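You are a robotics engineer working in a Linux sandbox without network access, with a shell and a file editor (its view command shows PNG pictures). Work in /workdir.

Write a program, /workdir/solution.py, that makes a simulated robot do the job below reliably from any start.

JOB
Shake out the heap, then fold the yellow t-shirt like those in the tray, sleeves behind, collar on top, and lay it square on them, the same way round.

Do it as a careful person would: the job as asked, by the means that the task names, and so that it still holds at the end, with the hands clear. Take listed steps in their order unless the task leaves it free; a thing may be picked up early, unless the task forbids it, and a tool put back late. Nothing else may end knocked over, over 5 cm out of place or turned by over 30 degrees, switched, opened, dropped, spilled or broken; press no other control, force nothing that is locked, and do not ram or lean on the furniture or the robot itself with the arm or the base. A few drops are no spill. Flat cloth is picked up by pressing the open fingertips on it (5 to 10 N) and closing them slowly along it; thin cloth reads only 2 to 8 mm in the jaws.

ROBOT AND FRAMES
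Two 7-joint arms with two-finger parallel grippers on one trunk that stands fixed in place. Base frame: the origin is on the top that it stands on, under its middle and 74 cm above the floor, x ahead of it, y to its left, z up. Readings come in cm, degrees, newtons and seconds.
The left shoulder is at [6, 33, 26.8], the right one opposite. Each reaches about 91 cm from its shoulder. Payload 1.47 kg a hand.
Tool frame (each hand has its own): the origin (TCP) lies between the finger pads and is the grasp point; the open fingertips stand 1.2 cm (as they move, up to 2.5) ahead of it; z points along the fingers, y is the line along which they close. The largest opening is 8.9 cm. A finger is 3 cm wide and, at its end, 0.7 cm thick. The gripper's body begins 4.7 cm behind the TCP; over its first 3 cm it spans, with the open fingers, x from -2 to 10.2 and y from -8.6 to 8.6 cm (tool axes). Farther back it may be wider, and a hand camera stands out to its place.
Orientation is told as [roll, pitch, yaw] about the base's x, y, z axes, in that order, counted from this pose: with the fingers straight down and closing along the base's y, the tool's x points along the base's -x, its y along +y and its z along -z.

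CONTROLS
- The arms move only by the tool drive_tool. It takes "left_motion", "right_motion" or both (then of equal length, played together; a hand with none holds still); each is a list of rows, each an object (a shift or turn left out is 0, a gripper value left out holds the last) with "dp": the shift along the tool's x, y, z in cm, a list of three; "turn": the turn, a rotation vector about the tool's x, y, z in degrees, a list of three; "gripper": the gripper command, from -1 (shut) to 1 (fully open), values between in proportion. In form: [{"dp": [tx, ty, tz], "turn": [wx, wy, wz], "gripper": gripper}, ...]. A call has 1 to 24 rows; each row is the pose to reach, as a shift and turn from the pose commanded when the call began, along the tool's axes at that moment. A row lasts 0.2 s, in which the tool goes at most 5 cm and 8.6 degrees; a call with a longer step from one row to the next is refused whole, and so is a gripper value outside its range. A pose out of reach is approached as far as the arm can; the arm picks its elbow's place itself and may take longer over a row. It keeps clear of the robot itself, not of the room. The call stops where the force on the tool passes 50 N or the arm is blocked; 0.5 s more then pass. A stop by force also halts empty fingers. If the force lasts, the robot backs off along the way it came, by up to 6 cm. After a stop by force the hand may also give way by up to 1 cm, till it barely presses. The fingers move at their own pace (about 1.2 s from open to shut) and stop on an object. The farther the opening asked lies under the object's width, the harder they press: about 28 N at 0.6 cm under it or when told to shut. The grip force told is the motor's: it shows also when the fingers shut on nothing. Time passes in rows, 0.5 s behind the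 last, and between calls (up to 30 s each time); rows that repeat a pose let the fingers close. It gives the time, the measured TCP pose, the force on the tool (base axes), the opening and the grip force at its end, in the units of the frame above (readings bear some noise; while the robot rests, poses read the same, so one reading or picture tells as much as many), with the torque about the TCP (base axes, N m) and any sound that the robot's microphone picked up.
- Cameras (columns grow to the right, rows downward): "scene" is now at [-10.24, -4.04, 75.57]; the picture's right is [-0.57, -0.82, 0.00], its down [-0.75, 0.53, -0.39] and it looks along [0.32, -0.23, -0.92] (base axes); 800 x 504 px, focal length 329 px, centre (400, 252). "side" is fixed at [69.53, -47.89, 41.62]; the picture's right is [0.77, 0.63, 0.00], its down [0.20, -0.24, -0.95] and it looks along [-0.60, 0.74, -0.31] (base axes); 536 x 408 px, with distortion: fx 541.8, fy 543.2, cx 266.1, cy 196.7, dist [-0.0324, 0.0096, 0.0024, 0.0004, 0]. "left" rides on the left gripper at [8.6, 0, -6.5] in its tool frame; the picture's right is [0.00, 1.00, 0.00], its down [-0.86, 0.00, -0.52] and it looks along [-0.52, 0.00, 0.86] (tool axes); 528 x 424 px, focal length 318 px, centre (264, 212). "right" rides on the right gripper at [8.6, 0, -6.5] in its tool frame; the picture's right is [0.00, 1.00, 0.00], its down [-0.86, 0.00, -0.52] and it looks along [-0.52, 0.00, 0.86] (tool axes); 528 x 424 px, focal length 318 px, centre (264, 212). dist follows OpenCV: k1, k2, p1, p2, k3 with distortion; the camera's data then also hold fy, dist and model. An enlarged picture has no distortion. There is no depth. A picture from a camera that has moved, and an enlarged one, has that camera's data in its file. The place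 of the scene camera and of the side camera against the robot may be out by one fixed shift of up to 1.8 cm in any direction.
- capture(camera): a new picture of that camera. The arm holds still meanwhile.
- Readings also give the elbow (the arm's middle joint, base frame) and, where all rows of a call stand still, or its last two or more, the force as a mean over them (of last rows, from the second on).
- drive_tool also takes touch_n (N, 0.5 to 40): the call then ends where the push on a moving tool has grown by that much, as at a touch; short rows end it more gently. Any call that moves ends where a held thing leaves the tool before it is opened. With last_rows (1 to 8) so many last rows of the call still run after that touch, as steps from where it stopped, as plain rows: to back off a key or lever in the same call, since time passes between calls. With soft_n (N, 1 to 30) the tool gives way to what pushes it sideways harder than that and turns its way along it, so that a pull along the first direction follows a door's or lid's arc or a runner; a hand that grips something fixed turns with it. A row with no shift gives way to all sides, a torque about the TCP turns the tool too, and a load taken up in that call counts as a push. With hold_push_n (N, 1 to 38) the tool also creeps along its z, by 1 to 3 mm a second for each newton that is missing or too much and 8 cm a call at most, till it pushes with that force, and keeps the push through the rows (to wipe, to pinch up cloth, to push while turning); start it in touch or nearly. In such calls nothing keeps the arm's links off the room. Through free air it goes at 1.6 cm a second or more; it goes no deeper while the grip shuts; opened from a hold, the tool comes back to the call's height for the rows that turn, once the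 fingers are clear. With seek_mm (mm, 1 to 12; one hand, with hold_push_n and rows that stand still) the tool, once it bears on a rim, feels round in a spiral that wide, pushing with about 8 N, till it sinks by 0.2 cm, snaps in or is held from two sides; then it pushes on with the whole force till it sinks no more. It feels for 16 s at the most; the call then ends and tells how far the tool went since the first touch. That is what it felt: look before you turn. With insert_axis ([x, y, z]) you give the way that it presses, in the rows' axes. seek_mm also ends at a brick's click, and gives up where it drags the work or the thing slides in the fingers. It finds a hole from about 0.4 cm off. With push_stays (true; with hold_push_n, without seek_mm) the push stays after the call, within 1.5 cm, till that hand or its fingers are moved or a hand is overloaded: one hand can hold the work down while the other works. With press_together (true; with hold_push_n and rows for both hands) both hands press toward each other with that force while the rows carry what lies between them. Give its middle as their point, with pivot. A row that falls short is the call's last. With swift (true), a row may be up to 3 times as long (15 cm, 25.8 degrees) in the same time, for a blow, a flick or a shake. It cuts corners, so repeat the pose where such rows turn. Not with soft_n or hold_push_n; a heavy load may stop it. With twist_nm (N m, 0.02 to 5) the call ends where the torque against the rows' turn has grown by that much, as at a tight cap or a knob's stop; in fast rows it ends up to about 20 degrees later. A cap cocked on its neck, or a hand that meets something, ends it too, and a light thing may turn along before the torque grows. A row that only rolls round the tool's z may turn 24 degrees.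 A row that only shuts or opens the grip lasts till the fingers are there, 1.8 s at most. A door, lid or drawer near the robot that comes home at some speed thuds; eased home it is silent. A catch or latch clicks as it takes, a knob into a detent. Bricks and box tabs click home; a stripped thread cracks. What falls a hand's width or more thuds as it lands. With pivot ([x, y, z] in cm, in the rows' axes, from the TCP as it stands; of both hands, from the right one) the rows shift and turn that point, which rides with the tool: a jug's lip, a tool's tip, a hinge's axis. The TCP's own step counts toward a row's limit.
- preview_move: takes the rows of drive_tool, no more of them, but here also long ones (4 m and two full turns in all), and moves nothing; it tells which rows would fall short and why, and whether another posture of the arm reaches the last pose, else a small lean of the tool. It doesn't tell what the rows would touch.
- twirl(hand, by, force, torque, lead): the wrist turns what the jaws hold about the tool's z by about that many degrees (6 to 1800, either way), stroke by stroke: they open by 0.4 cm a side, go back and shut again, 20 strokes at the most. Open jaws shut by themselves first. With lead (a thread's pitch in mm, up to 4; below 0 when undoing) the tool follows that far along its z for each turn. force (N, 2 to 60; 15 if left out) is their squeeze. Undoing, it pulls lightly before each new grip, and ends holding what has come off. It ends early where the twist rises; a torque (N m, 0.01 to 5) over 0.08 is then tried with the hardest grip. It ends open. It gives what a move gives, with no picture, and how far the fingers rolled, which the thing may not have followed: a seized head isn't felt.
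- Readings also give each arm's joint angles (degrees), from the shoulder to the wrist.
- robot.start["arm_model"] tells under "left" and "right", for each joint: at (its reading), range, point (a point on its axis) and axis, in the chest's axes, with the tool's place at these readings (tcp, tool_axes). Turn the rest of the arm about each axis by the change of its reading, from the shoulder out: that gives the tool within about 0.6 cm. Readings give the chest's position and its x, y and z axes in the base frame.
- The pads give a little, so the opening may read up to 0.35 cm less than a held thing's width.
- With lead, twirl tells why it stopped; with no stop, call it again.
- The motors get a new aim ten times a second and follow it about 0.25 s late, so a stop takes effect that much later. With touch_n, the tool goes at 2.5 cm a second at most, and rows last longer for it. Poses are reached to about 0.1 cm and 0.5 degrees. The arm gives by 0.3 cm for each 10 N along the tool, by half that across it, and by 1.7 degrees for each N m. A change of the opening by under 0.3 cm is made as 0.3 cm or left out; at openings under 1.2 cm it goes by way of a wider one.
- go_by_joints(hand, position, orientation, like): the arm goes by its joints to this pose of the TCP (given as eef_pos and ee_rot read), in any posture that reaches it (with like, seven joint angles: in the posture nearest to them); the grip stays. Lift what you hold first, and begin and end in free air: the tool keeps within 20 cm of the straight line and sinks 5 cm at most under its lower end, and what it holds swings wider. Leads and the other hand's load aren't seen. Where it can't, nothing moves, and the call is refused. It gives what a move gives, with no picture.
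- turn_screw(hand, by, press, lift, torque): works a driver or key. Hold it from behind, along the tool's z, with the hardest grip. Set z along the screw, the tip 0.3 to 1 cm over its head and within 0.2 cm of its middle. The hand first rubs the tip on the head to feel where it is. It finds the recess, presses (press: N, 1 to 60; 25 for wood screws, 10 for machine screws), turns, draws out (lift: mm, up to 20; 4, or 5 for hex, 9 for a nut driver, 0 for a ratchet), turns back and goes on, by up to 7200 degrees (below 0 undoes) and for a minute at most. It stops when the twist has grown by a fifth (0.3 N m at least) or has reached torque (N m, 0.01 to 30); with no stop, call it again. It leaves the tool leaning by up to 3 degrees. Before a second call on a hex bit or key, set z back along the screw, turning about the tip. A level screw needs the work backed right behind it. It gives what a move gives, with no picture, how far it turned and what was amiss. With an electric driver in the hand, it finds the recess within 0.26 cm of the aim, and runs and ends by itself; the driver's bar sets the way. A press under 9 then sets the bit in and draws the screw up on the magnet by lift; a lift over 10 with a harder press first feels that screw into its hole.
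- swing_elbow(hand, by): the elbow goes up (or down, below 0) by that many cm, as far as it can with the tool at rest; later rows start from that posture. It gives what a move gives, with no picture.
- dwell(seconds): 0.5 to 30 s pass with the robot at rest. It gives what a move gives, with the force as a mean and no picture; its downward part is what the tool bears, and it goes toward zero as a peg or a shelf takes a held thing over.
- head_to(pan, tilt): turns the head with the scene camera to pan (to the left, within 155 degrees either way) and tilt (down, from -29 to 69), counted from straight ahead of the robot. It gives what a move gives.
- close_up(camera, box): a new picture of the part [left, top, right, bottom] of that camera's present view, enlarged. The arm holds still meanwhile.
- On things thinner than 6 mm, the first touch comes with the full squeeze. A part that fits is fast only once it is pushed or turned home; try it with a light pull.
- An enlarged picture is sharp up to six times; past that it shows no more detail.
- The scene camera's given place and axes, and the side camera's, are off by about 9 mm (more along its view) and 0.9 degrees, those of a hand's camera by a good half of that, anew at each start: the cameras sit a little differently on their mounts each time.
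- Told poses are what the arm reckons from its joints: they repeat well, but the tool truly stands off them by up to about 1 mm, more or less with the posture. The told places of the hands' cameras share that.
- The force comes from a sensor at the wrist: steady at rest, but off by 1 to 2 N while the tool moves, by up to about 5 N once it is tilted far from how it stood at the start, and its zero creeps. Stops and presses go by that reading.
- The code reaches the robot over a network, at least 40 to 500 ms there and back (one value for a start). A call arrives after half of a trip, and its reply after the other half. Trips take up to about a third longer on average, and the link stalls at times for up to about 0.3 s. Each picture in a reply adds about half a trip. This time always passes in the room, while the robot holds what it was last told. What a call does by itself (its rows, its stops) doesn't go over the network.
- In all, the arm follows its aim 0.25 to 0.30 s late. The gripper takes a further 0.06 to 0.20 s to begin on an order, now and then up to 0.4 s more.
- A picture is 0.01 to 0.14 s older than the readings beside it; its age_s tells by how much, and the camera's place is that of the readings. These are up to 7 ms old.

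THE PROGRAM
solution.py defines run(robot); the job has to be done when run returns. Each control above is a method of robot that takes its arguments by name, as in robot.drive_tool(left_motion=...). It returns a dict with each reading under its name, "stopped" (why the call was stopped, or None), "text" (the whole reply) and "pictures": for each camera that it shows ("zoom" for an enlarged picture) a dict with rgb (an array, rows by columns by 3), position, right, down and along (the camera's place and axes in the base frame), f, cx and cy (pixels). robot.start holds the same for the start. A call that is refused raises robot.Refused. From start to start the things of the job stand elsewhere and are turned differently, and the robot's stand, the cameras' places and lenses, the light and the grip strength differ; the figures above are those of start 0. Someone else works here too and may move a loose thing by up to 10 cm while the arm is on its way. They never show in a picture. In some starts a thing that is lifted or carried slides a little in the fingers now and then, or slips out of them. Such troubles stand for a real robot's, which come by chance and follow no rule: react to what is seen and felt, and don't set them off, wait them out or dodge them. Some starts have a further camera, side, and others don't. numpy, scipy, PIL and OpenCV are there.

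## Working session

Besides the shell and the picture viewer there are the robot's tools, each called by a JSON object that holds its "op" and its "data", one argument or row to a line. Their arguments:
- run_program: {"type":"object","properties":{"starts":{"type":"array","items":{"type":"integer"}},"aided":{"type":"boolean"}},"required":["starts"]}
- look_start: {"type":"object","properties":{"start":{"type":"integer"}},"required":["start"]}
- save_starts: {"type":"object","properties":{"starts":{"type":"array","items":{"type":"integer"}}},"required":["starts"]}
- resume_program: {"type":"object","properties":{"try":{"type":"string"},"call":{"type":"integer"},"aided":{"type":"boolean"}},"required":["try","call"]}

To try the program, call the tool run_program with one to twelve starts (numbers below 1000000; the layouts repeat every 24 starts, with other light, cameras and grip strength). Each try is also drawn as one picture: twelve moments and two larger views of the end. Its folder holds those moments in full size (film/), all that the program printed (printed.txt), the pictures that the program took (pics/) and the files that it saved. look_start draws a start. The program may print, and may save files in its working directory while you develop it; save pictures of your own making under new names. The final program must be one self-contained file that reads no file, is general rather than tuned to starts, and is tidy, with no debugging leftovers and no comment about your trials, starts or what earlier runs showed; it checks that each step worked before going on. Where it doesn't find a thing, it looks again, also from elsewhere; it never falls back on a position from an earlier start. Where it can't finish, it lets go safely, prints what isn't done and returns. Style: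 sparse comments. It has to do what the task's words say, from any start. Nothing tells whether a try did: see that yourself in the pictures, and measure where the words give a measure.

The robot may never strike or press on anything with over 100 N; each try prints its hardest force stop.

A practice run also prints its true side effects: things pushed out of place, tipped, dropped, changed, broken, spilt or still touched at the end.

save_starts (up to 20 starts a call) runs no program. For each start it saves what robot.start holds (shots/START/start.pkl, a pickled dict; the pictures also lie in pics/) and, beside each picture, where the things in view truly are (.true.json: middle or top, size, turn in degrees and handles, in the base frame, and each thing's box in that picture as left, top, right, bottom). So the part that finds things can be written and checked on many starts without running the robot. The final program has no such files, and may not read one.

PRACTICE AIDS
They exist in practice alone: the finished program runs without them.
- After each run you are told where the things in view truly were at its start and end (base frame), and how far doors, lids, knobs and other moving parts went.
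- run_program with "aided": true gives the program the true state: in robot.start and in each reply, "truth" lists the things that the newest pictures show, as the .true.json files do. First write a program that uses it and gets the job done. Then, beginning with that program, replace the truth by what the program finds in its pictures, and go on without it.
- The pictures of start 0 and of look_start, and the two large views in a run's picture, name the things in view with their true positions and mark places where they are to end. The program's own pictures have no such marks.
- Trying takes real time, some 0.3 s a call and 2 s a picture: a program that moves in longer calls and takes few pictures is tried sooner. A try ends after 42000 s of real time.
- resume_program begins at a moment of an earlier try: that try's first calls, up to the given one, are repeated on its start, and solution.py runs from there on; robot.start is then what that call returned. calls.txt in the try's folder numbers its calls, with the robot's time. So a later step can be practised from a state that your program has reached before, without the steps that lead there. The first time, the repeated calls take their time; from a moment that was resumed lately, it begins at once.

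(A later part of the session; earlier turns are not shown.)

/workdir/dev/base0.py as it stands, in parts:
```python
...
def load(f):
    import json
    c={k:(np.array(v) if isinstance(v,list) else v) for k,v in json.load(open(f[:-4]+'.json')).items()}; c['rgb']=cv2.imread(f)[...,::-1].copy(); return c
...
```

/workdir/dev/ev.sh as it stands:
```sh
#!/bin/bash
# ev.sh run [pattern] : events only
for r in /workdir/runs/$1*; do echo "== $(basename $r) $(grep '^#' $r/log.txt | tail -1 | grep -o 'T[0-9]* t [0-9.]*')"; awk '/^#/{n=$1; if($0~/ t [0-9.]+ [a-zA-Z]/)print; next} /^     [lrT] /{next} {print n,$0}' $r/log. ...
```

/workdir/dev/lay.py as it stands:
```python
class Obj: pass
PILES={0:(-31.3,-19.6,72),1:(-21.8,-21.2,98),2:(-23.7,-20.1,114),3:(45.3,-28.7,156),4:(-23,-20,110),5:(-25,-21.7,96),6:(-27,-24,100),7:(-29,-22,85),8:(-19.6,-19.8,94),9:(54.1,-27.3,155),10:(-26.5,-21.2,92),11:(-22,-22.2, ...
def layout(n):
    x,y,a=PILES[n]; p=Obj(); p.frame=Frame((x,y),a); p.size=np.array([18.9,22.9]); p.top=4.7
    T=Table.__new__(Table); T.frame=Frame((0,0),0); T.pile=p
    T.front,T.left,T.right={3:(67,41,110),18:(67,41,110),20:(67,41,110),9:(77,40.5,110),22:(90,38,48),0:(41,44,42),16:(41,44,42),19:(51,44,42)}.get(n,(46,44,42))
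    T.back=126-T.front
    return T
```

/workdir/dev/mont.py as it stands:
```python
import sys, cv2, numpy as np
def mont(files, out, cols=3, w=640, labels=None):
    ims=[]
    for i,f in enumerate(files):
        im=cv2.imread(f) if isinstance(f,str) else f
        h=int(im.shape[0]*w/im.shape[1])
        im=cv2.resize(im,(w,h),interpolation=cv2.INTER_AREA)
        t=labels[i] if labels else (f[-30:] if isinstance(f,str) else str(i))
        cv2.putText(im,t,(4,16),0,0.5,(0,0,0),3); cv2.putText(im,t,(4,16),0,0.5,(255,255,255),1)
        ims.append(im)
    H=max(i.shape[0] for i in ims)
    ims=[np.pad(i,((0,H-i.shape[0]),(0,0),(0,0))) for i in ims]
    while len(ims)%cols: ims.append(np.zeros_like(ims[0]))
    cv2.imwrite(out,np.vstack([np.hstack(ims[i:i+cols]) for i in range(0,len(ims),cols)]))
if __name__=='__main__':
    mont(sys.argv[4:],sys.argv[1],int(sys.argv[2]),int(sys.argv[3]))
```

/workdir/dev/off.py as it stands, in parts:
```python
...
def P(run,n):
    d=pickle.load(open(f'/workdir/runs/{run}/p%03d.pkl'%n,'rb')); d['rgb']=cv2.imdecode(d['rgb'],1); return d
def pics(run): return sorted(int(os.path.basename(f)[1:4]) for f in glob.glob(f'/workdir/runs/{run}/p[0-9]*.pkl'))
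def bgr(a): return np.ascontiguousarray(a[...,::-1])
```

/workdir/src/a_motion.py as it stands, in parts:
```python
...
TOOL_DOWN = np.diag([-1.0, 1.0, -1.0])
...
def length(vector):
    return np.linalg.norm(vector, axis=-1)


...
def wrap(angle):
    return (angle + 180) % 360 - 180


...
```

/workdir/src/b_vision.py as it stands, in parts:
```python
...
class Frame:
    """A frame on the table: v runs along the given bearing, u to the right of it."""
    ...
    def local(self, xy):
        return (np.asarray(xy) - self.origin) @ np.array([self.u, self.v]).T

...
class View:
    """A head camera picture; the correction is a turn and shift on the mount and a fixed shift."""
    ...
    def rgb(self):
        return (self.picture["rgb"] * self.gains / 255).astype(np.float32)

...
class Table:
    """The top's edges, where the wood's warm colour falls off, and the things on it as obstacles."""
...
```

View /workdir/view/a.jpg

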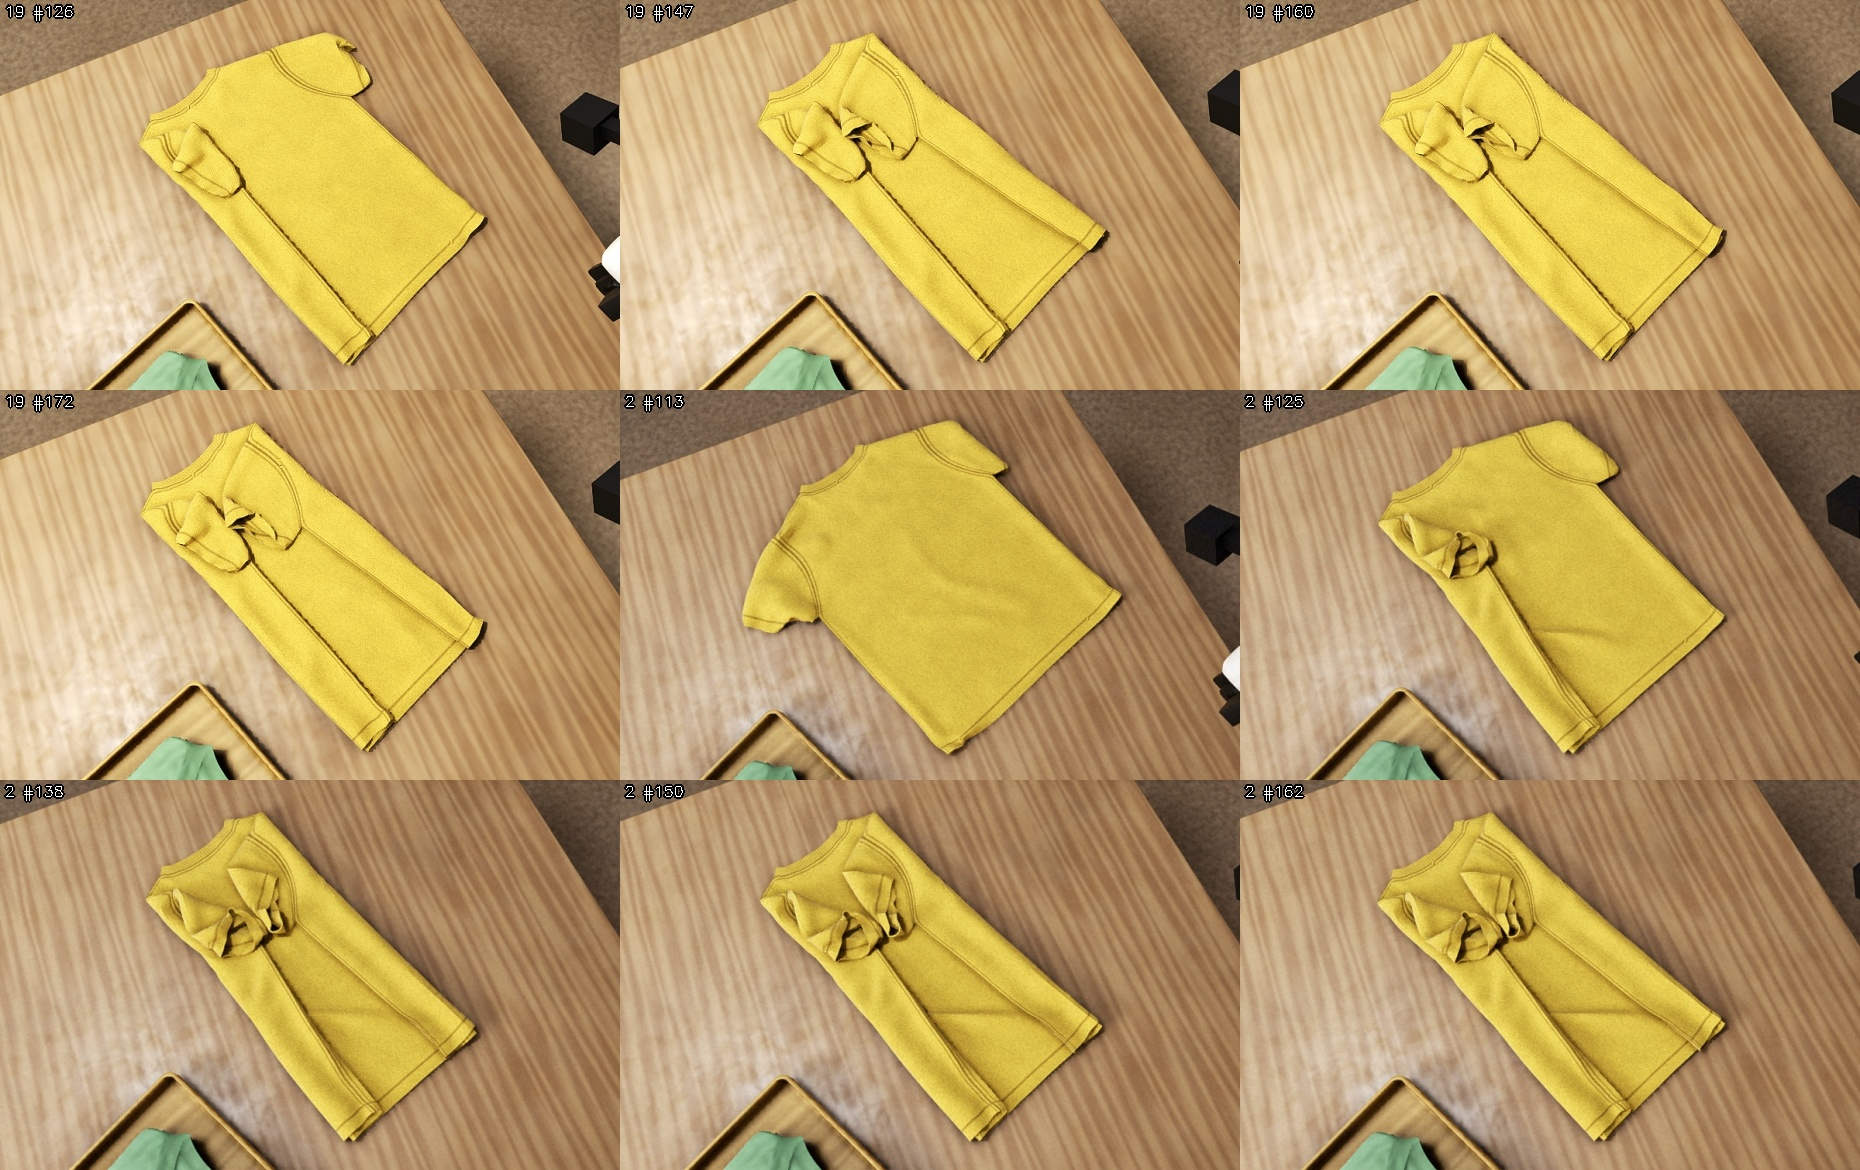

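View /workdir/runs/027_start7/film.png

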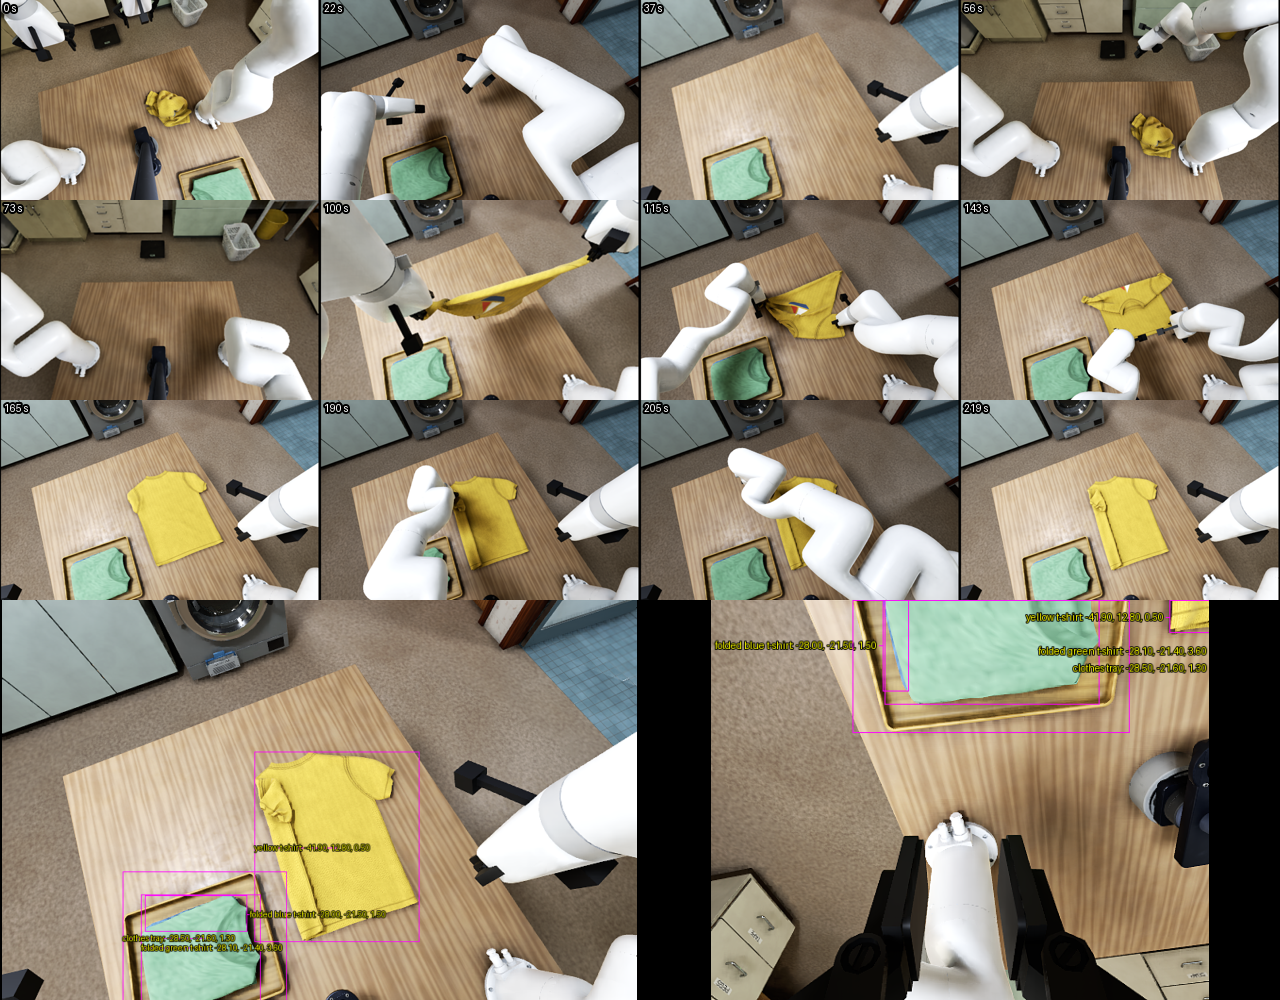

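```bash
cd /workdir; cat dev/off.py; cat dev/fitmast.py | head -60; python3 - <<'E'
import pickle
d=pickle.load(open('shots/7/start.pkl','rb'))
import pprint; pprint.pprint(d['arm_model']['right'],width=200)
print(d['pictures'].keys())
E
grep -n -A3 "^#100 \|^#101 \|^#98 \|^#99 " runs/027_start7/log.txt | cut -c1-200
```

```text
import glob, pickle, sys, os
sys.path.insert(0,'/workdir/dev')
for _f in sorted(glob.glob('/workdir/src/*.py')): exec(compile(open(_f).read(),_f,'exec'))
from mont import mont
np.set_printoptions(suppress=True, precision=2, linewidth=200)
def P(run,n):
    d=pickle.load(open(f'/workdir/runs/{run}/p%03d.pkl'%n,'rb')); d['rgb']=cv2.imdecode(d['rgb'],1); return d
def pics(run): return sorted(int(os.path.basename(f)[1:4]) for f in glob.glob(f'/workdir/runs/{run}/p[0-9]*.pkl'))
def bgr(a): return np.ascontiguousarray(a[...,::-1])
exec(open('/workdir/dev/off.py').read())
import re,collections
D=[]
for s in(4,5,2,7):
    for h,p,m,t in pickle.load(open(f'runs/026_start{s}/pv.pkl','rb')):
        k='ok' if 'every row' in t else ('other' if 'another posture' in t else 'none')
        D.append((s,h,p,m,k,'body' in t,'row 1' in t))
print(len(D))
for zs in((0,6),(6,20),(20,35),(35,60)):
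    print(zs)
    for lo in range(-4,6,1):
        c=collections.Counter((d[4]+('1' if d[6] else '')) for d in D if lo<=d[3]<lo+1 and zs[0]<=at_tips(d[2])[2]<zs[1]); print('  ',lo,dict(sorted(c.items())))
print(collections.Counter((d[4],d[5]) for d in D))
D=[d for d in D if (d[4]=='ok' or d[5])]
y=np.array([d[4]=='ok' for d in D]); r1=np.array([d[6] for d in D]); L=np.array([d[1]=='left' for d in D])
S=np.zeros((len(D),12,4)); lim=np.zeros(len(D)); AX=np.zeros((len(D),3,3))
for h,k in(('left',L),('right',~L)):
    P_=np.array([d[2] for d in D])[k]; S[k],lim[k]=arm_spheres(h,P_); AX[k]=tool_axes(P_)
pickle.dump((y,r1,L,S,lim,AX,[d[0] for d in D]),open('/tmp/fm.pkl','wb'))
{'at': [56.45, -11.03, -27.4, 118.56, -5.37, 71.29, -148.85],
 'axis': [[0.0, 0.0, 1.0], [-0.8334, 0.5527, 0.0], [-0.1057, -0.1594, 0.9815], [-0.4902, 0.8672, 0.0881], [0.8105, 0.4906, -0.3201], [-0.518, 0.8554, -0.0006], [0.001, -0.0001, -1.0]],
 'point': [[6.0, -33.0, 0.0], [6.0, -33.0, 0.0], [2.9, -37.67, 28.76], [7.44, -35.19, 29.65], [37.69, -17.73, 26.0], [37.69, -17.73, 26.0], [44.2, -13.79, 16.31]],
 'range': [[-175.0, 175.0], [-116.0, 118.0], [-175.0, 175.0], [-3.0, 181.0], [-175.0, 175.0], [-95.0, 178.0], [-175.0, 175.0]],
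 'slides': [False, False, False, False, False, False, False],
 'tcp': [44.21, -13.79, 1.33],
 'tool_axes': [[-1.0, -0.0009, -0.001], [-0.0009, 1.0, -0.0001], [0.001, -0.0001, -1.0]]}
dict_keys(['scene', 'right', 'left', 'side'])
206:#98 drive_tool [6] {'swift': True} T2812 t 141.5  
207-     l [-24.95, 31.32, 14.05] [4.0, -0.2, 81.4] [0.2, -0.3, -0.3] 4.38 0.2 [123 -44  53 156  44  58  44]
208-     r [-28.6, 5.39, 14.02] [-3.7, 0.0, -98.4] [0.0, 0.3, -0.3] 4.41 0.0 [127  13   5 117   2  48  48]
209:#99 capture [] {'camera': 'scene'} T2813 t None  
210:#100 drive_tool [4] {'swift': True} T2826 t 143.4  
211-     l [-24.95, 31.28, 3.04] [4.2, 0.2, 81.4] [-0.1, -0.4, 0.1] 4.38 0.1 [106 -20  82 162  50  26  42]
212-     r [-28.61, 5.5, 3.08] [-4.3, 0.0, -98.4] [-0.3, 0.4, 0.1] 4.41 0.1 [128  25   3 121   3  31  47]
213-     T [[[-24.9, 34.1, 0.4], [-29.3, 3.1, 1.2], [-57.1, 0.2, 0.1], [-46.3, 44.1, 0.3]], [-41.5, 18.4, 0.6], 0.65, 2.6]
214:#101 capture [] {'camera': 'scene'} T2829 t None  
215-#102 drive_tool [8] {'hold_push_n': 6} T2893 t 145.8  
216-     l [-27.12, 31.61, 2.68] [4.1, 0.1, 81.5] [1.4, -1.1, 5.2] 0.32 7.7 [ 93 -17  93 158  46  24  45]
217-     r [-30.74, 5.9, 2.69] [-4.4, 0.3, -98.6] [0.8, -0.3, 3.5] 0.35 5.2 [130  28   3 117   2  32  49]
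```

View /workdir/start0/pics/000_side.png

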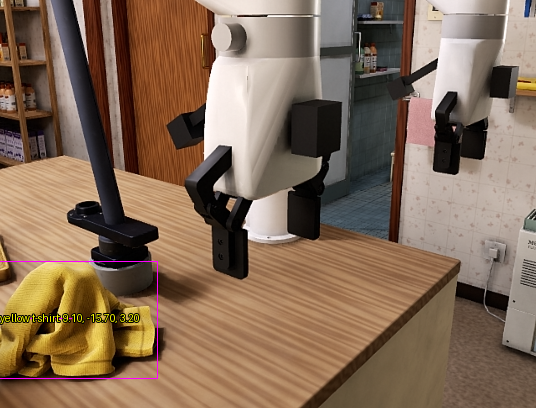

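```bash
cd /workdir; cat > dev/fk.py <<'E'
exec(open('/workdir/dev/off.py').read())
import re
AM=pickle.load(open('/workdir/shots/7/start.pkl','rb'))['arm_model']
def fk(h,J):
    m=AM[h]; P_=np.array(m['point']+[m['tcp']],float)+(0,0,26.8); A=np.array(m['axis'],float)
    for i in range(7):
        R=Rotation.from_rotvec(A[i]*(J[i]-m['at'][i]),degrees=True)
        P_[i+1:]=R.apply(P_[i+1:]-P_[i])+P_[i]
        if i<6: A[i+1:]=R.apply(A[i+1:])
    return P_,A
def states(pat):
    for f in sorted(glob.glob(f'/workdir/runs/{pat}/log.txt')):
        L=open(f).read().split('\n#')
        for blk in L:
            for m in re.finditer(r'\n     ([lr]) (\[.*?\]) (\[.*?\]) .*\[([- \d]+)\]',blk):
                yield f.split('/')[-2],blk.split()[0],{'l':'left','r':'right'}[m[1]],np.array(eval(m[2])),np.array(eval(m[3])),np.array(m[4].split(),float),blk
if __name__=='__main__':
    out=[]
    z=np.arange(8,72,1.); mast=np.c_[-(z-8)*0.235,0*z,z]
    for r,n,h,p,o,J,blk in states('02[1-9]*'):
        P_,A=fk(h,J); s=np.linspace(0,1,21); fa=P_[3]+s[:,None]*(P_[4]-P_[3])
        d=length(fa[:,None]-mast); i,j=np.unravel_index(d.argmin(),d.shape)
        lat=(mast[j]-fa[i])@A[5]
        out.append((d.min(),r,n,h,p,J,s[i],z[j],lat,'LEANT'*('leant' in blk)+'BLOCK'*('blocked' in blk)+'BODY'*("robot's body" in blk)))
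    for o in sorted(out,key=lambda o:o[0])[:45]: print('%.1f'%o[0],*o[1:6],'s %.2f z %d lat %.1f'%o[6:9],o[9])
E
python3 dev/fk.py
```

```text
9.1 027_start2 108 right [-26.33   6.63  14.48] [125.  20.   5. 104.  -3.  65.  23.] s 0.60 z 46 lat -9.1 
9.5 027_start0 128 right [-30.17   9.23  13.93] [116.  20.  17. 108. -11.  50. 133.] s 0.60 z 45 lat -9.5 
9.8 027_start19 109 right [-24.91  10.67  14.53] [144.  22. -19. 102.   0.  62.  19.] s 0.60 z 47 lat -9.7 
9.9 027_start14 106 left [-25.25  -3.     3.08] [116.  22.  14. 124.  -5.  37. 134.] s 0.65 z 38 lat 9.8 
10.0 027_start1 102 left [-48.56 -14.56  56.8 ] [119.  19.  23.  69.   7.  36. 104.] s 0.65 z 61 lat 9.0 
10.2 024_start19 72 right [-22.6    2.92   3.31] [120.  18.   8. 131.  -5.  31.  23.] s 0.75 z 36 lat -10.0 
10.2 027_start7 120 right [-24.38   1.69   4.22] [104.  19.  27. 130. -15.  34. 147.] s 0.70 z 37 lat -10.1 
10.2 027_start7 119 right [-24.45   2.62   2.69] [108.  20.  22. 131. -22.  28. 153.] s 0.70 z 36 lat -10.1 
10.3 027_start4 103 left [-48.74 -22.13  57.28] [-35. -46. 128.  29.  67.  61. -50.] s 0.50 z 56 lat 8.1 
10.3 024_start19 100 right [-22.72  10.67   2.91] [148.  26. -25. 124.  39.  26. -19.] s 0.70 z 36 lat -7.9 
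10.4 024_start7 117 left [-34.69  -8.82  31.87] [135.  22.  -2.  73.   1.  85. -51.] s 0.60 z 57 lat 10.2 
10.6 021_start1 17 right [-16.82  -2.05  10.37] [ 92.  -5.  35. 144.   4.  40.  -4.] s 1.00 z 37 lat -9.8 
10.6 024_start7 71 right [-19.99  -1.81  14.54] [116.  -6.  13. 138.   2.  48.  39.] s 1.00 z 41 lat -10.3 
10.7 027_start7 105 right [-22.86   3.42   3.5 ] [129.  18.  -1. 130.   0.  32.  44.] s 0.75 z 36 lat -10.5 
10.8 024_start19 98 right [-23.1   10.34  13.87] [172.  15. -47. 123.   4.  38.  13.] s 0.80 z 42 lat -10.8 
10.8 024_start19 73 right [-20.58   3.47  12.46] [160.   5. -31. 130.  -9.  45.  27.] s 0.85 z 42 lat -10.8 BODY
10.9 024_start12 122 left [-26.04 -11.4   30.22] [171.  11. -43.  98.  -9.  68. -44.] s 0.75 z 55 lat 10.8 BODY
10.9 024_start12 75 right [-18.85  -2.61  14.4 ] [114.  -8.  15. 140.   3.  48.  25.] s 1.00 z 41 lat -10.3 
11.0 024_start12 123 left [-25.98 -13.97  41.13] [156.  12. -25.  79. -22.  81. -42.] s 0.80 z 63 lat 10.6 
11.0 024_start12 121 left [-28.41 -10.02  31.9 ] [138.  10.  -4.  93. -14.  73. -44.] s 0.75 z 57 lat 10.9 BODY
11.0 024_start12 100 right [-21.67   2.57  14.03] [  37.   -6.   91.  134.    7.   42. -155.] s 0.95 z 41 lat -10.7 
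11.0 027_start7 98 right [-28.6    5.39  14.02] [127.  13.   5. 117.   2.  48.  48.] s 0.70 z 45 lat -10.6 
11.1 024_start7 96 right [-21.68   3.66  14.  ] [  48.  -10.   79.  138.   19.   32. -156.] s 1.00 z 39 lat -10.2 
11.2 027_start1 125 right [-30.72   4.29  14.15] [105.  16.  32. 116. -14.  48. 131.] s 0.65 z 45 lat -11.1 
11.3 027_start19 100 right [-33.55   8.08  13.99] [133.  23.  -1. 102.   5.  53.  24.] s 0.55 z 46 lat -11.0 
11.3 027_start19 107 right [-26.87   9.97   3.5 ] [141.  30. -15. 112.  12.  40.  11.] s 0.55 z 40 lat -10.8 
11.3 027_start2 106 right [-28.52   5.68   3.38] [126.  26.   6. 117.  -5.  37.  27.] s 0.55 z 40 lat -11.2 
11.4 027_start0 136 right [-30.26   9.4   13.45] [144.  23. -16. 103.   8.  55. 120.] s 0.60 z 46 lat -11.1 
11.4 027_start14 108 left [-25.31  -1.05   2.67] [117.  21.  15. 128.  -5.  35. 136.] s 0.65 z 38 lat 11.0 
11.4 027_start0 105 left [-54.68 -11.3   57.29] [112.  32.  51.  58. -30.  40. 127.] s 0.50 z 58 lat 11.2 
11.5 027_start7 100 right [-28.61   5.5    3.08] [128.  25.   3. 121.   3.  31.  47.] s 0.60 z 39 lat -11.0 
11.6 027_start14 159 right [-23.24  -0.34  15.26] [ 92.   0.  40. 130.   0.  50. 133.] s 0.90 z 44 lat -11.3 
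11.6 027_start14 123 right [-23.41   0.28  15.33] [ 97.   0.  35. 130.   0.  50. 132.] s 0.90 z 44 lat -11.3 
11.6 027_start14 135 right [-23.34  -0.27  15.3 ] [111.   0.  21. 130.   0.  50. 133.] s 0.90 z 44 lat -11.3 
11.6 027_start14 109 left [-25.16  -0.83   4.25] [117.  17.  15. 130.  -8.  34. 139.] s 0.70 z 38 lat 11.5 
11.6 027_start7 117 right [-24.55   0.49   3.1 ] [109.  18.  23. 134. -22.  28. 155.] s 0.70 z 37 lat -11.6 
11.7 027_start7 122 right [-24.37   4.95  15.19] [127.   8.   6. 121. -12.  52. 145.] s 0.75 z 45 lat -11.6 
11.7 027_start14 157 right [-23.32  -3.86   4.2 ] [ 79.  17.  54. 140. -26.  33. 155.] s 0.80 z 35 lat -11.6 
11.7 027_start14 168 right [-23.41  -3.49   2.8 ] [ 85.  18.  47. 141. -35.  29. 163.] s 0.75 z 35 lat -11.6 
11.7 027_start14 169 right [-23.24  -3.91   4.17] [ 80.  17.  53. 140. -26.  32. 155.] s 0.80 z 35 lat -11.6 
11.7 025_start8 7 right [-28.    5.   10.4] [137.  17.  -6. 118.   2.  46. -50.] s 0.65 z 43 lat -11.5 BODY
11.7 025_start8 8 right [-28.     5.    10.41] [137.  17.  -6. 118.   2.  46. -50.] s 0.65 z 43 lat -11.5 
11.8 027_start14 147 right [-23.3   -0.45  15.27] [ 91.  -1.  41. 131.   0.  50. 133.] s 0.90 z 43 lat -11.7 
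11.8 027_start14 171 right [-23.18  -0.39  15.31] [ 91.  -1.  41. 131.   0.  50. 133.] s 0.90 z 43 lat -11.7 
11.9 027_start14 132 right [-23.65  -3.09   2.82] [ 92.  16.  40. 140. -31.  27. 160.] s 0.80 z 34 lat -11.7 
```

```bash
cd /workdir; cat > /tmp/cc.py <<'E'
__name__='x'
exec(open('/workdir/dev/fk.py').read())
cur={};out=[]
for r,n,h,p,o,J,blk in states('0[12]*'):
    ax=Rotation.from_euler('xyz',o,degrees=True).as_matrix()@TOOL_DOWN
    cur[r,h]=p+ax@(10,0,-8.5)
    if h=='right' and (r,'left') in cur: out.append((length(cur[r,'left']-cur[r,'right']),r,n,'LEANT'*('leant' in blk)+'OTHER'*('other arm' in blk)))
for o in sorted(out)[:14]: print(o)
E
python3 /tmp/cc.py; dev/ev.sh 027_start9 | head -40;  dev/ev.sh 027_start3 | head -50
```

```text
(np.float64(6.029872153763126), '027_start7', '102', 'LEANT')
(np.float64(6.068775437278874), '027_start7', '100', '')
(np.float64(6.155778467805468), '027_start7', '98', '')
(np.float64(6.218929911928532), '027_start2', '108', '')
(np.float64(6.5576615596290635), '027_start19', '116', '')
(np.float64(6.605406866568792), '027_start7', '105', '')
(np.float64(6.624784195112283), '027_start2', '102', '')
(np.float64(6.660693228414034), '027_start2', '98', '')
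(np.float64(6.713116060894005), '027_start19', '118', '')
(np.float64(6.775969141595396), '027_start2', '100', '')
(np.float64(7.049643081992142), '027_start19', '121', '')
(np.float64(7.147097174641905), '027_start2', '106', '')
(np.float64(7.236317825118246), '027_start19', '123', '')
(np.float64(7.243703818893559), '027_start19', '120', '')
== 027_start9 T4346 t 188.8
 {'sway': False, 'depth': 1.9}
 STAGE survey
#5 pile [ 54.1 -26.1] 157.05 [18. 22.2]
#13 calib [-0.05, 0.53, 0.36, -0.00, 0.03, 0.26, 0.09, 0.00, -0.24] 4 0.07
#17 pile [ 53.5 -26.9] 156.64 [17.9 22. ]
#17 table -30.0 110.0 110.0 110.0 110.0 place [ 6.2 -19.2] -48.0
#17 STAGE shake_out
#22 SEE
#22 hem None False
#22 cuff right 0.63 (([52.4, 0.1]), ([-0.2, -1. ]))
#22 cuff left 0.63 (([52.4, 0.1]), ([-0.2, -1. ]))
#22 cuff left 0.63 (([52.4, 0.1]), ([-0.2, -1. ]))
#23 take margin 1.62 {'l': ([ 52.4, -0.1, 3.1, -10.7, -0.7, -3.9, 4.3])}
#28 widths [0.36]
#35 SEE
#35 cuff right 0.47 (([ 32.4, -11.6]), ([ 0.4, -0.9]))
#36 take margin 4.07 {'r': ([ 32.5, -11.8, 3.1, 24.1, 1.6, -3.7, 4.3])}
#41 widths [0.36]
#45 drive_tool [7] {'touch_n': 3.5} T1682 t 71.4 stopped in row 4 (left hand): the force on the tool changed by as much as was asked; the commanded pose now lies on the r
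#45 ! stopped in row 4 (left hand): the force on the tool changed by as much as was asked; the commanded pose now lies on the row's line, as far along as the tool got
#45 span 44.25
#46 short right 13 [ -5.4 -50.3 18.7 355.5 -30. 52. 0. ] 0.94
#47 short right 13 [ -5.7 -51.3 19.3 355.5 -36.4 21. 0. ] -0.36
#48 short right 13 [ -5.1 -50.7 19.3 355.5 -21. 36.4 0. ] -0.59
#49 short right 13 [ -5.4 -50.3 18.7 355.5 -30. 52. 0. ] 0.94
#50 short right 13 [ -5.4 -50.3 18.7 355.5 -30. 52. 0. ] 0.94
#51 short right 13 [ -5.7 -51.3 19.3 355.5 -36.4 21. 0. ] -0.36
#53 ! right hand out of reach: row 7 (row 7: the arm would meet the robot's body; short by 2.4 cm and 8.0 degrees)
#53 ! the right upper arm leant on something, up to 7 N
#54 drive_tool [21] {'swift': True} T2230 t 83.7 stopped in row 2 (right hand): the held thing left the tool; the commanded pose is now the measured one 
#54 ! the right upper arm leant on something, up to 25 N
#54 ! stopped in row 2 (right hand): the held thing left the tool; the commanded pose is now the measured one
#54 Trying again: stopped in row 2 (right hand): the held thing left the tool; the commanded pose is now the measured one.
#55 ! right hand out of reach: row 9 (row 9: the arm would meet the other arm; short by 7.7 cm and 15.0 degrees)
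#56 ! right hand out of reach: row 1 (row 1: the arm would meet the other arm; short by 7.5 cm and 15.0 degrees)
#57 ! right hand out of reach: row 1 (row 1: the arm would meet the other arm; short by 7.5 cm and 15.0 degrees)
#58 ! right hand out of reach: row 1 (row 1: the arm would meet the other arm; short by 7.5 cm and 15.0 degrees)
#59 ! right hand out of reach: row 1 (row 1: the arm would meet the other arm; short by 7.5 cm and 15.0 degrees)
#60 ! right hand out of reach: row 1 (row 1: the arm would meet the other arm; short by 7.5 cm and 15.0 degrees)
== 027_start3 T4272 t 202.6
 {'sway': True, 'depth': 1.4}
 STAGE survey
#5 pile [ 46.8 -30.7] 155.81 [18.6 23.6]
#13 calib [-1.45, -0.18, -0.21, -0.33, -0.44, 0.94, 0.87, 0.33, -0.53] 4 0.02
#18 pile [ 44.9 -28.6] 156.31 [18. 22.3]
#18 table 1.0 67.0 110.0 40.0 110.0 place [20.9 4.9] -5.0
#18 STAGE shake_out
#20 SEE
#20 hem None False
#20 cuff right 0.80 (([34.1, 18.7]), ([-0.8, 0.5]))
#20 cuff left 0.80 (([34.1, 18.7]), ([-0.8, 0.5]))
#20 cuff left 0.80 (([34.1, 18.7]), ([-0.8, 0.5]))
#21 take margin 2.15 {'l': ([ 33.9, 18.8, 3.1, -123.3, -3.3, 2.2, 4.3])}
#26 widths [0.31]
#30 SEE
#30 cuff right 0.52 (([25.7, 0.2]), ([-1., 0.]))
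#31 take margin 4.30 {'r': ([25.5, 0.2, 3.1, 89.7, -4. , 0. , 4.3])}
#36 widths [0.31]
#40 drive_tool [3] {'touch_n': 3.5} T1439 t 66.4 stopped in row 3 (left hand): the force on the tool changed by as much as was asked; the commanded pose now lies on the r
#40 ! stopped in row 3 (left hand): the force on the tool changed by as much as was asked; the commanded pose now lies on the row's line, as far along as the tool got
#40 span 48.52
#46 STAGE shake_out
#48 SEE
#48 hem None True
#48 cuff right 1.16 (([31.2, 1.8]), ([-0.3, -1. ]))
#48 cuff left 1.16 (([31.2, 1.8]), ([-0.3, -1. ]))
#48 cuff left 1.16 (([31.2, 1.8]), ([-0.3, -1. ]))
#49 take margin 2.94 {'l': ([ 31.2, 1.6, 3.1, -18.2, -1.2, -3.8, 4.3])}
#54 widths [0.36]
#58 SEE
#58 cuff right 0.58 (([37.7, -9.5]), ([ 0.4, -0.9]))
#59 take margin 4.97 {'r': ([37.7, -9.7, 3.1, 20.9, 1.4, -3.7, 4.3])}
#62 drive_tool [4] {'swift': True} T2389 t 107.5 stopped in row 4 (right hand): the force on the tool passed its limit at 81 N (the readings are from after the stop); the
#62 ! stops so far: 1, the hardest at 81 N
#62 ! stopped in row 4 (right hand): the force on the tool passed its limit at 81 N (the readings are from after the stop); the commanded pose is now the measured one
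#62 Trying again: stopped in row 4 (right hand): the force on the tool passed its limit at 81 N (the readings are from after the stop); the commanded pose is now the meas
#64 ! stops so far: 1, the hardest at 81 N
#66 ! stops so far: 1, the hardest at 81 N
#67 ! stops so far: 1, the hardest at 81 N
#67 STAGE shake_out
#69 SEE
#69 hem None False
#69 cuff right 0.62 (([38.4, -9.1]), ([ 0.4, -0.9]))
#69 cuff left 0.93 (([54.4, 31.3]), ([0.7, 0.7]))
#69 cuff left 0.93 (([54.4, 31.3]), ([0.7, 0.7]))
#70 take margin 3.60 {'l': ([ 54.5, 31.5, 3.1, 132.6, 2.9, 2.7, 4.3])}
#71 ! stops so far: 1, the hardest at 81 N
#73 ! stops so far: 1, the hardest at 81 N
#75 ! stops so far: 1, the hardest at 81 N
```

```bash
cd /workdir; cat dev/sh.py; python3 dev/sh.py 3 620 027_start3:58,61,69 027_start9:4,22,35; grep -A2 "^#62 " runs/027_start3/log.txt | cut -c1-200; head -20 runs/027_start9/log.txt | cut -c1-150
```

```text
# sh.py cols width run:n,n run:n  (f prefix = film index)
exec(open('/workdir/dev/off.py').read())
ims=[];lab=[]
for a in sys.argv[3:]:
    r,ns=a.split(':')
    for n in ns.split(','):
        if n[0]=='f': ims.append(sorted(glob.glob(f'/workdir/runs/{r}/film/*'))[int(n[1:])])
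        else: n=int(n); n=pics(r)[n] if n<0 else n; ims.append(bgr(P(r,n)['rgb']))
        lab.append(f'{r} {n}')
mont(ims,'/workdir/view/a.jpg',int(sys.argv[1]),int(sys.argv[2]),lab)
#62 drive_tool [4] {'swift': True} T2389 t 107.5 stopped in row 4 (right hand): the force on the tool passed its limit at 81 N (the readings are from after the stop); the commanded pose is now the mea
     r [37.7, -9.8, 5.07] [-3.9, -0.8, -159.4] [-1.3, -0.7, 3.5] 4.32 0.4 [  7   6  27 145   3  30  11]
     ! stops so far: 1, the hardest at 81 N
{'sway': False, 'depth': 1.9}
STAGE survey
#1 drive_tool [12] {'swift': True} T11 t 3.3  
     l [30.03, 49.97, 24.0] [0.2, 0.0, -145.0] [0.0, 0.0, -0.1] 3.0 0.1 [-41 -36   5 147   3  69  -3]
     r [29.95, -49.98, 24.0] [0.0, 0.0, 144.8] [0.1, -0.2, 0.0] 3.0 0.0 [-17 -38 -16 147 -10  70  10]
     T [[[58.6, 9.5, 0.1], [51.4, 8.6, 0.1], [45.8, 18.9, 0.1], [56.2, 1.4, 0.1]], [42.3, 11.3, 0.5], 0.2, 11.1]
#2 head_to [] {'pan': 0.0, 'tilt': 62.0} T14 t 4.7  
#3 capture [] {'camera': 'scene'} T17 t None  
#4 capture [] {'camera': 'scene'} T20 t None  
#5 close_up [] {'camera': 'scene', 'box': [403, 124, 577, 234]} T22 t None  
pile [ 54.1 -26.1] 157.05260156492142 [18.  22.2]
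#6 drive_tool [6] {'swift': True} T30 t 8.0  
     l [34.01, 27.45, 15.95] [33.9, 7.9, 168.6] [0.3, -0.4, 0.3] 0.0 23.1 [-13 -27   1 158  39  64 -49]
     r [33.97, -27.34, 15.91] [-34.0, 7.9, -168.2] [-0.2, -0.2, -0.1] 0.0 22.3 [ 16 -31 -29 159  24  56 -37]
#7 capture [] {'camera': 'scene'} T31 t None  
#8 close_up [] {'camera': 'scene', 'box': [214, 171, 359, 263]} T34 t None  
#9 close_up [] {'camera': 'scene', 'box': [436, 172, 582, 263]} T36 t None  
#10 drive_tool [6] {'swift': True} T43 t 11.5  
     l [52.05, 10.32, 16.03] [31.9, 15.5, 156.7] [0.4, -0.6, 0.0] 0.0 22.7 [  2   9  14 124  46  47 -44]
     r [52.1, -10.4, 16.07] [-32.0, 15.2, -156.9] [-0.4, 0.3, 0.5] 0.0 22.7 [ 36  10 -22 123  51  51 -48]
```

View /workdir/view/a.jpg

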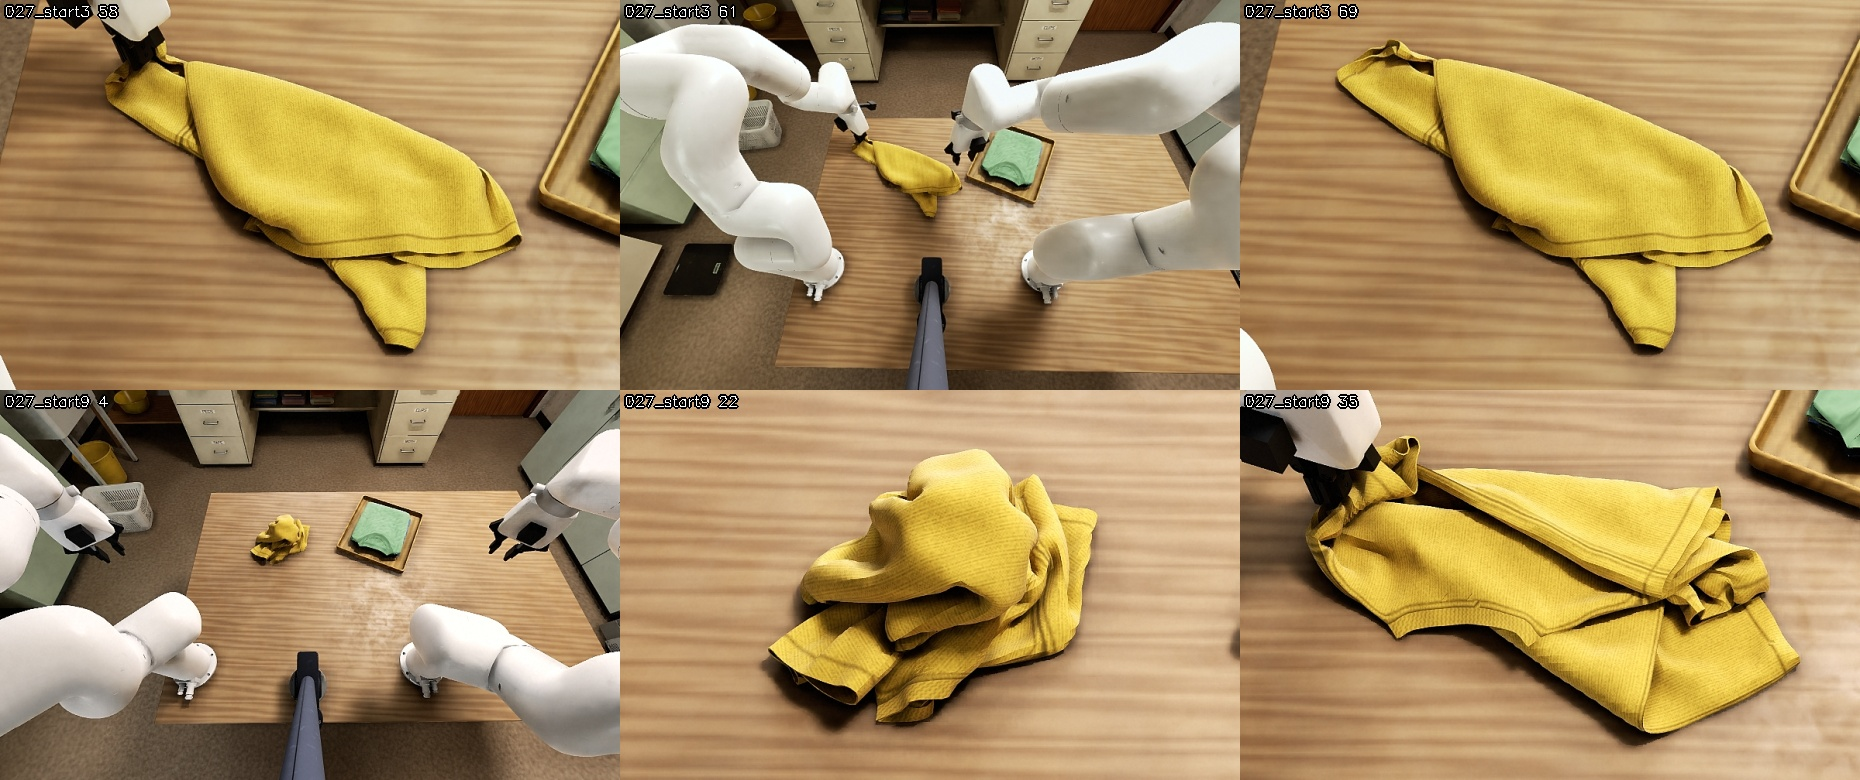

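```bash
cd /workdir; cat > /tmp/t.py <<'E'
exec(open('/workdir/dev/off.py').read())
import json
for s in range(24):
    T={}
    for f in glob.glob(f'shots/{s}/pics/*.true.json'):
        d=json.load(open(f)); d=d if isinstance(d,list) else d.get('things',d)
        for t in d: T[t['name']]=t
    if 'clothes tray' in T and 'folded green t-shirt' in T:
        a,b=T['clothes tray'],T['folded green t-shirt']
        if s==0: print(a,b)
        k=[k for k in a if 'yaw' in k or 'turn' in k][0]
        print(s,a.get('size'),a[k],b[k],Frame(b['centre'][:2],b[k]+90).local(np.array(a['centre'][:2])), b['centre'], b.get('size'))
E
python3 /tmp/t.py; cat dev/feat.py
```

```text
22 [29.0, 25.0, 2.5] -78.0 14.0 [-0.27 -0.24] [31.4, -22.1, 3.6] [18.9, 22.9, 2.1]
exec(open('/workdir/dev/off.py').read()); exec(open('/workdir/dev/lay.py').read())
TB=layout(22); TB.back=110; TB.left=TB.right=60
def sight(run,n,z=.6):
    p=P(run,n); fix=p.get('fix') or (np.zeros(9),1.); v=View(p,*fix); o=find_shirt(v,TB,z)
    return o and Sight(v,o)
def draw(s,z=.6):
    v,o=s.view,s.outline; im=bgr(v.picture['rgb']); px=lambda q:tuple(int(x) for x in v.project(lifted(q,z))); c=s.cuffs()
    for q,n,h,k in zip(o.points,o.normals,s.hemmed,c):
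        cv2.circle(im,px(q),1,(255,int(255*h),0),-1); cv2.circle(im,px(q+n*3*k),1,(0,0,255),-1)
    cv2.circle(im,px(o.points[c.argmax()]),7,(0,0,255),2); cv2.putText(im,'%.2f up%d A%d'%(c.max(),s.face_up(),o.area),(10,490),0,.9,(255,255,255),2)
    h=s.hem()
    if h: cv2.line(im,px(h[1][0]),px(h[1][1]),(255,0,255),2)
    return im
```

```bash
cd /workdir; cat dev/lay.py; cat > /tmp/t.py <<'E'
exec(open('/workdir/dev/off.py').read())
for r in sorted(glob.glob('runs/02[4-7]*')):
    r=r[5:]; T={}
    for n in pics(r)[:14]:
        for t in P(r,n)['truth'] or []: T[t['name']]=t
    if 'clothes tray' in T and 'folded green t-shirt' in T:
        a,b=T['clothes tray'],T['folded green t-shirt']
        k=[k for k in a if 'yaw' in k or 'turn' in k][0]
        print(r,a.get('size'),wrap(4*(a[k]-b[k]))/4,Frame(b['centre'][:2],b[k]+90).local(np.array(a['centre'][:2])), b['centre'], b.get('size'))
print(T['yellow t-shirt'])
ims=[]
for r in sorted(glob.glob('runs/027*')):
    p=P(r[5:],3); v=View(p,np.zeros(9),P(r[5:],4)['fix'][1]); rgb=cv2.GaussianBlur(v.rgb,(0,0),1)
    w=np.log(np.maximum(rgb[...,0]-rgb[...,2],.04)); t=Table(v); print(r,t.frame.angle,t.front,t.left,t.right)
    if r[-2:] in('t9','20','22','t0'): ims+= [bgr(p['rgb']),cv2.applyColorMap(np.clip((w+3.2)*110,0,255).astype(np.uint8),cv2.COLORMAP_JET)]
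mont(ims,'view/a.jpg',4,460,['']*8)
E
python3 /tmp/t.py
```

```text
class Obj: pass
PILES={0:(-31.3,-19.6,72),1:(-21.8,-21.2,98),2:(-23.7,-20.1,114),3:(45.3,-28.7,156),4:(-23,-20,110),5:(-25,-21.7,96),6:(-27,-24,100),7:(-29,-22,85),8:(-19.6,-19.8,94),9:(54.1,-27.3,155),10:(-26.5,-21.2,92),11:(-22,-22.2,92),12:(-15.1,-22.8,96),13:(-26.6,-18.1,111),14:(-17,-25,89),15:(-27,-22.7,80),16:(-22.1,-21.6,81),17:(-22,-21,105),18:(42.3,-31.8,170),19:(-24.3,-14.8,110),20:(40.1,-29.8,201),21:(-20,-19,105),22:(31.4,-22.1,104),23:(-27.4,-17.4,116)}
def layout(n):
    x,y,a=PILES[n]; p=Obj(); p.frame=Frame((x,y),a); p.size=np.array([18.9,22.9]); p.top=4.7
    T=Table.__new__(Table); T.frame=Frame((0,0),0); T.pile=p
    T.front,T.left,T.right={3:(67,41,110),18:(67,41,110),20:(67,41,110),9:(77,40.5,110),22:(90,38,48),0:(41,44,42),16:(41,44,42),19:(51,44,42)}.get(n,(46,44,42))
    T.back=126-T.front
    return T
024_start0 [29.0, 25.0, 2.5] -2.0 [-0.32 -0.31] [-31.0, -20.8, 3.6] [18.9, 22.9, 2.1]
024_start1 [29.0, 25.0, 2.5] -1.0 [-0.24 -0.27] [-21.3, -22.2, 3.6] [18.9, 22.9, 2.1]
024_start12 [29.0, 25.0, 2.5] -1.0 [-0.33 -0.27] [-16.1, -24.0, 3.6] [18.9, 22.9, 2.1]
024_start19 [29.0, 25.0, 2.5] -1.0 [-0.32 -0.31] [-22.9, -16.7, 3.6] [18.9, 22.9, 2.1]
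024_start22 [29.0, 25.0, 2.5] -2.0 [-0.27 -0.24] [31.4, -22.1, 3.6] [18.9, 22.9, 2.1]
024_start3 [29.0, 25.0, 2.5] -1.0 [-0.32 -0.25] [45.3, -28.7, 3.6] [18.9, 22.9, 2.1]
024_start7 [29.0, 25.0, 2.5] -2.0 [-0.38 -0.23] [-28.1, -21.4, 3.6] [18.9, 22.9, 2.1]
027_start0 [29.0, 25.0, 2.5] -2.0 [-0.32 -0.31] [-31.0, -20.8, 3.6] [18.9, 22.9, 2.1]
027_start1 [29.0, 25.0, 2.5] -1.0 [-0.24 -0.27] [-21.3, -22.2, 3.6] [18.9, 22.9, 2.1]
027_start12 [29.0, 25.0, 2.5] -1.0 [-0.33 -0.27] [-16.1, -24.0, 3.6] [18.9, 22.9, 2.1]
027_start14 [29.0, 25.0, 2.5] -1.0 [-0.3 -0.2] [-17.8, -24.9, 3.6] [18.9, 22.9, 2.1]
027_start19 [29.0, 25.0, 2.5] -1.0 [-0.32 -0.31] [-22.9, -16.7, 3.6] [18.9, 22.9, 2.1]
027_start2 [29.0, 25.0, 2.5] -1.0 [-0.35 -0.28] [-24.1, -21.2, 3.6] [18.9, 22.9, 2.1]
027_start20 [29.0, 25.0, 2.5] -1.0 [-0.29 -0.21] [40.1, -29.8, 3.6] [18.9, 22.9, 2.1]
027_start22 [29.0, 25.0, 2.5] -2.0 [-0.27 -0.24] [31.4, -22.1, 3.6] [18.9, 22.9, 2.1]
027_start3 [29.0, 25.0, 2.5] -1.0 [-0.32 -0.25] [45.3, -28.7, 3.6] [18.9, 22.9, 2.1]
027_start4 [29.0, 25.0, 2.5] -1.0 [-0.35 -0.28] [-23.9, -16.8, 3.6] [18.9, 22.9, 2.1]
027_start7 [29.0, 25.0, 2.5] -2.0 [-0.38 -0.23] [-28.1, -21.4, 3.6] [18.9, 22.9, 2.1]
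027_start9 [29.0, 25.0, 2.5] -1.0 [-0.32 -0.26] [54.1, -27.3, 3.6] [18.9, 22.9, 2.1]
{'name': 'yellow t-shirt', 'centre': [50.7, 9.1, 3.2], 'corners': [[40.9, 13.5, 0.2], [57.8, -0.9, 0.4], [60.8, 4.0, 0.4], [45.9, 20.8, 0.8]], 'top_z': 11.1, 'own_corners': [[58.6, 9.5, 0.1], [51.4, 8.6, 0.1], [45.8, 18.9, 0.1], [56.2, 1.4, 0.1]], 'lies_open': 0.2, 'neck': [42.3, 11.3, 0.5]}Traceback (most recent call last):
  File "/tmp/t.py", line 13, in <module>
    p=P(r[5:],3); v=View(p,np.zeros(9),P(r[5:],4)['fix'][1]); rgb=cv2.GaussianBlur(v.rgb,(0,0),1)
  File "<string>", line 7, in P
FileNotFoundError: [Errno 2] No such file or directory: '/workdir/runs/027_start0/p003.pkl'
```

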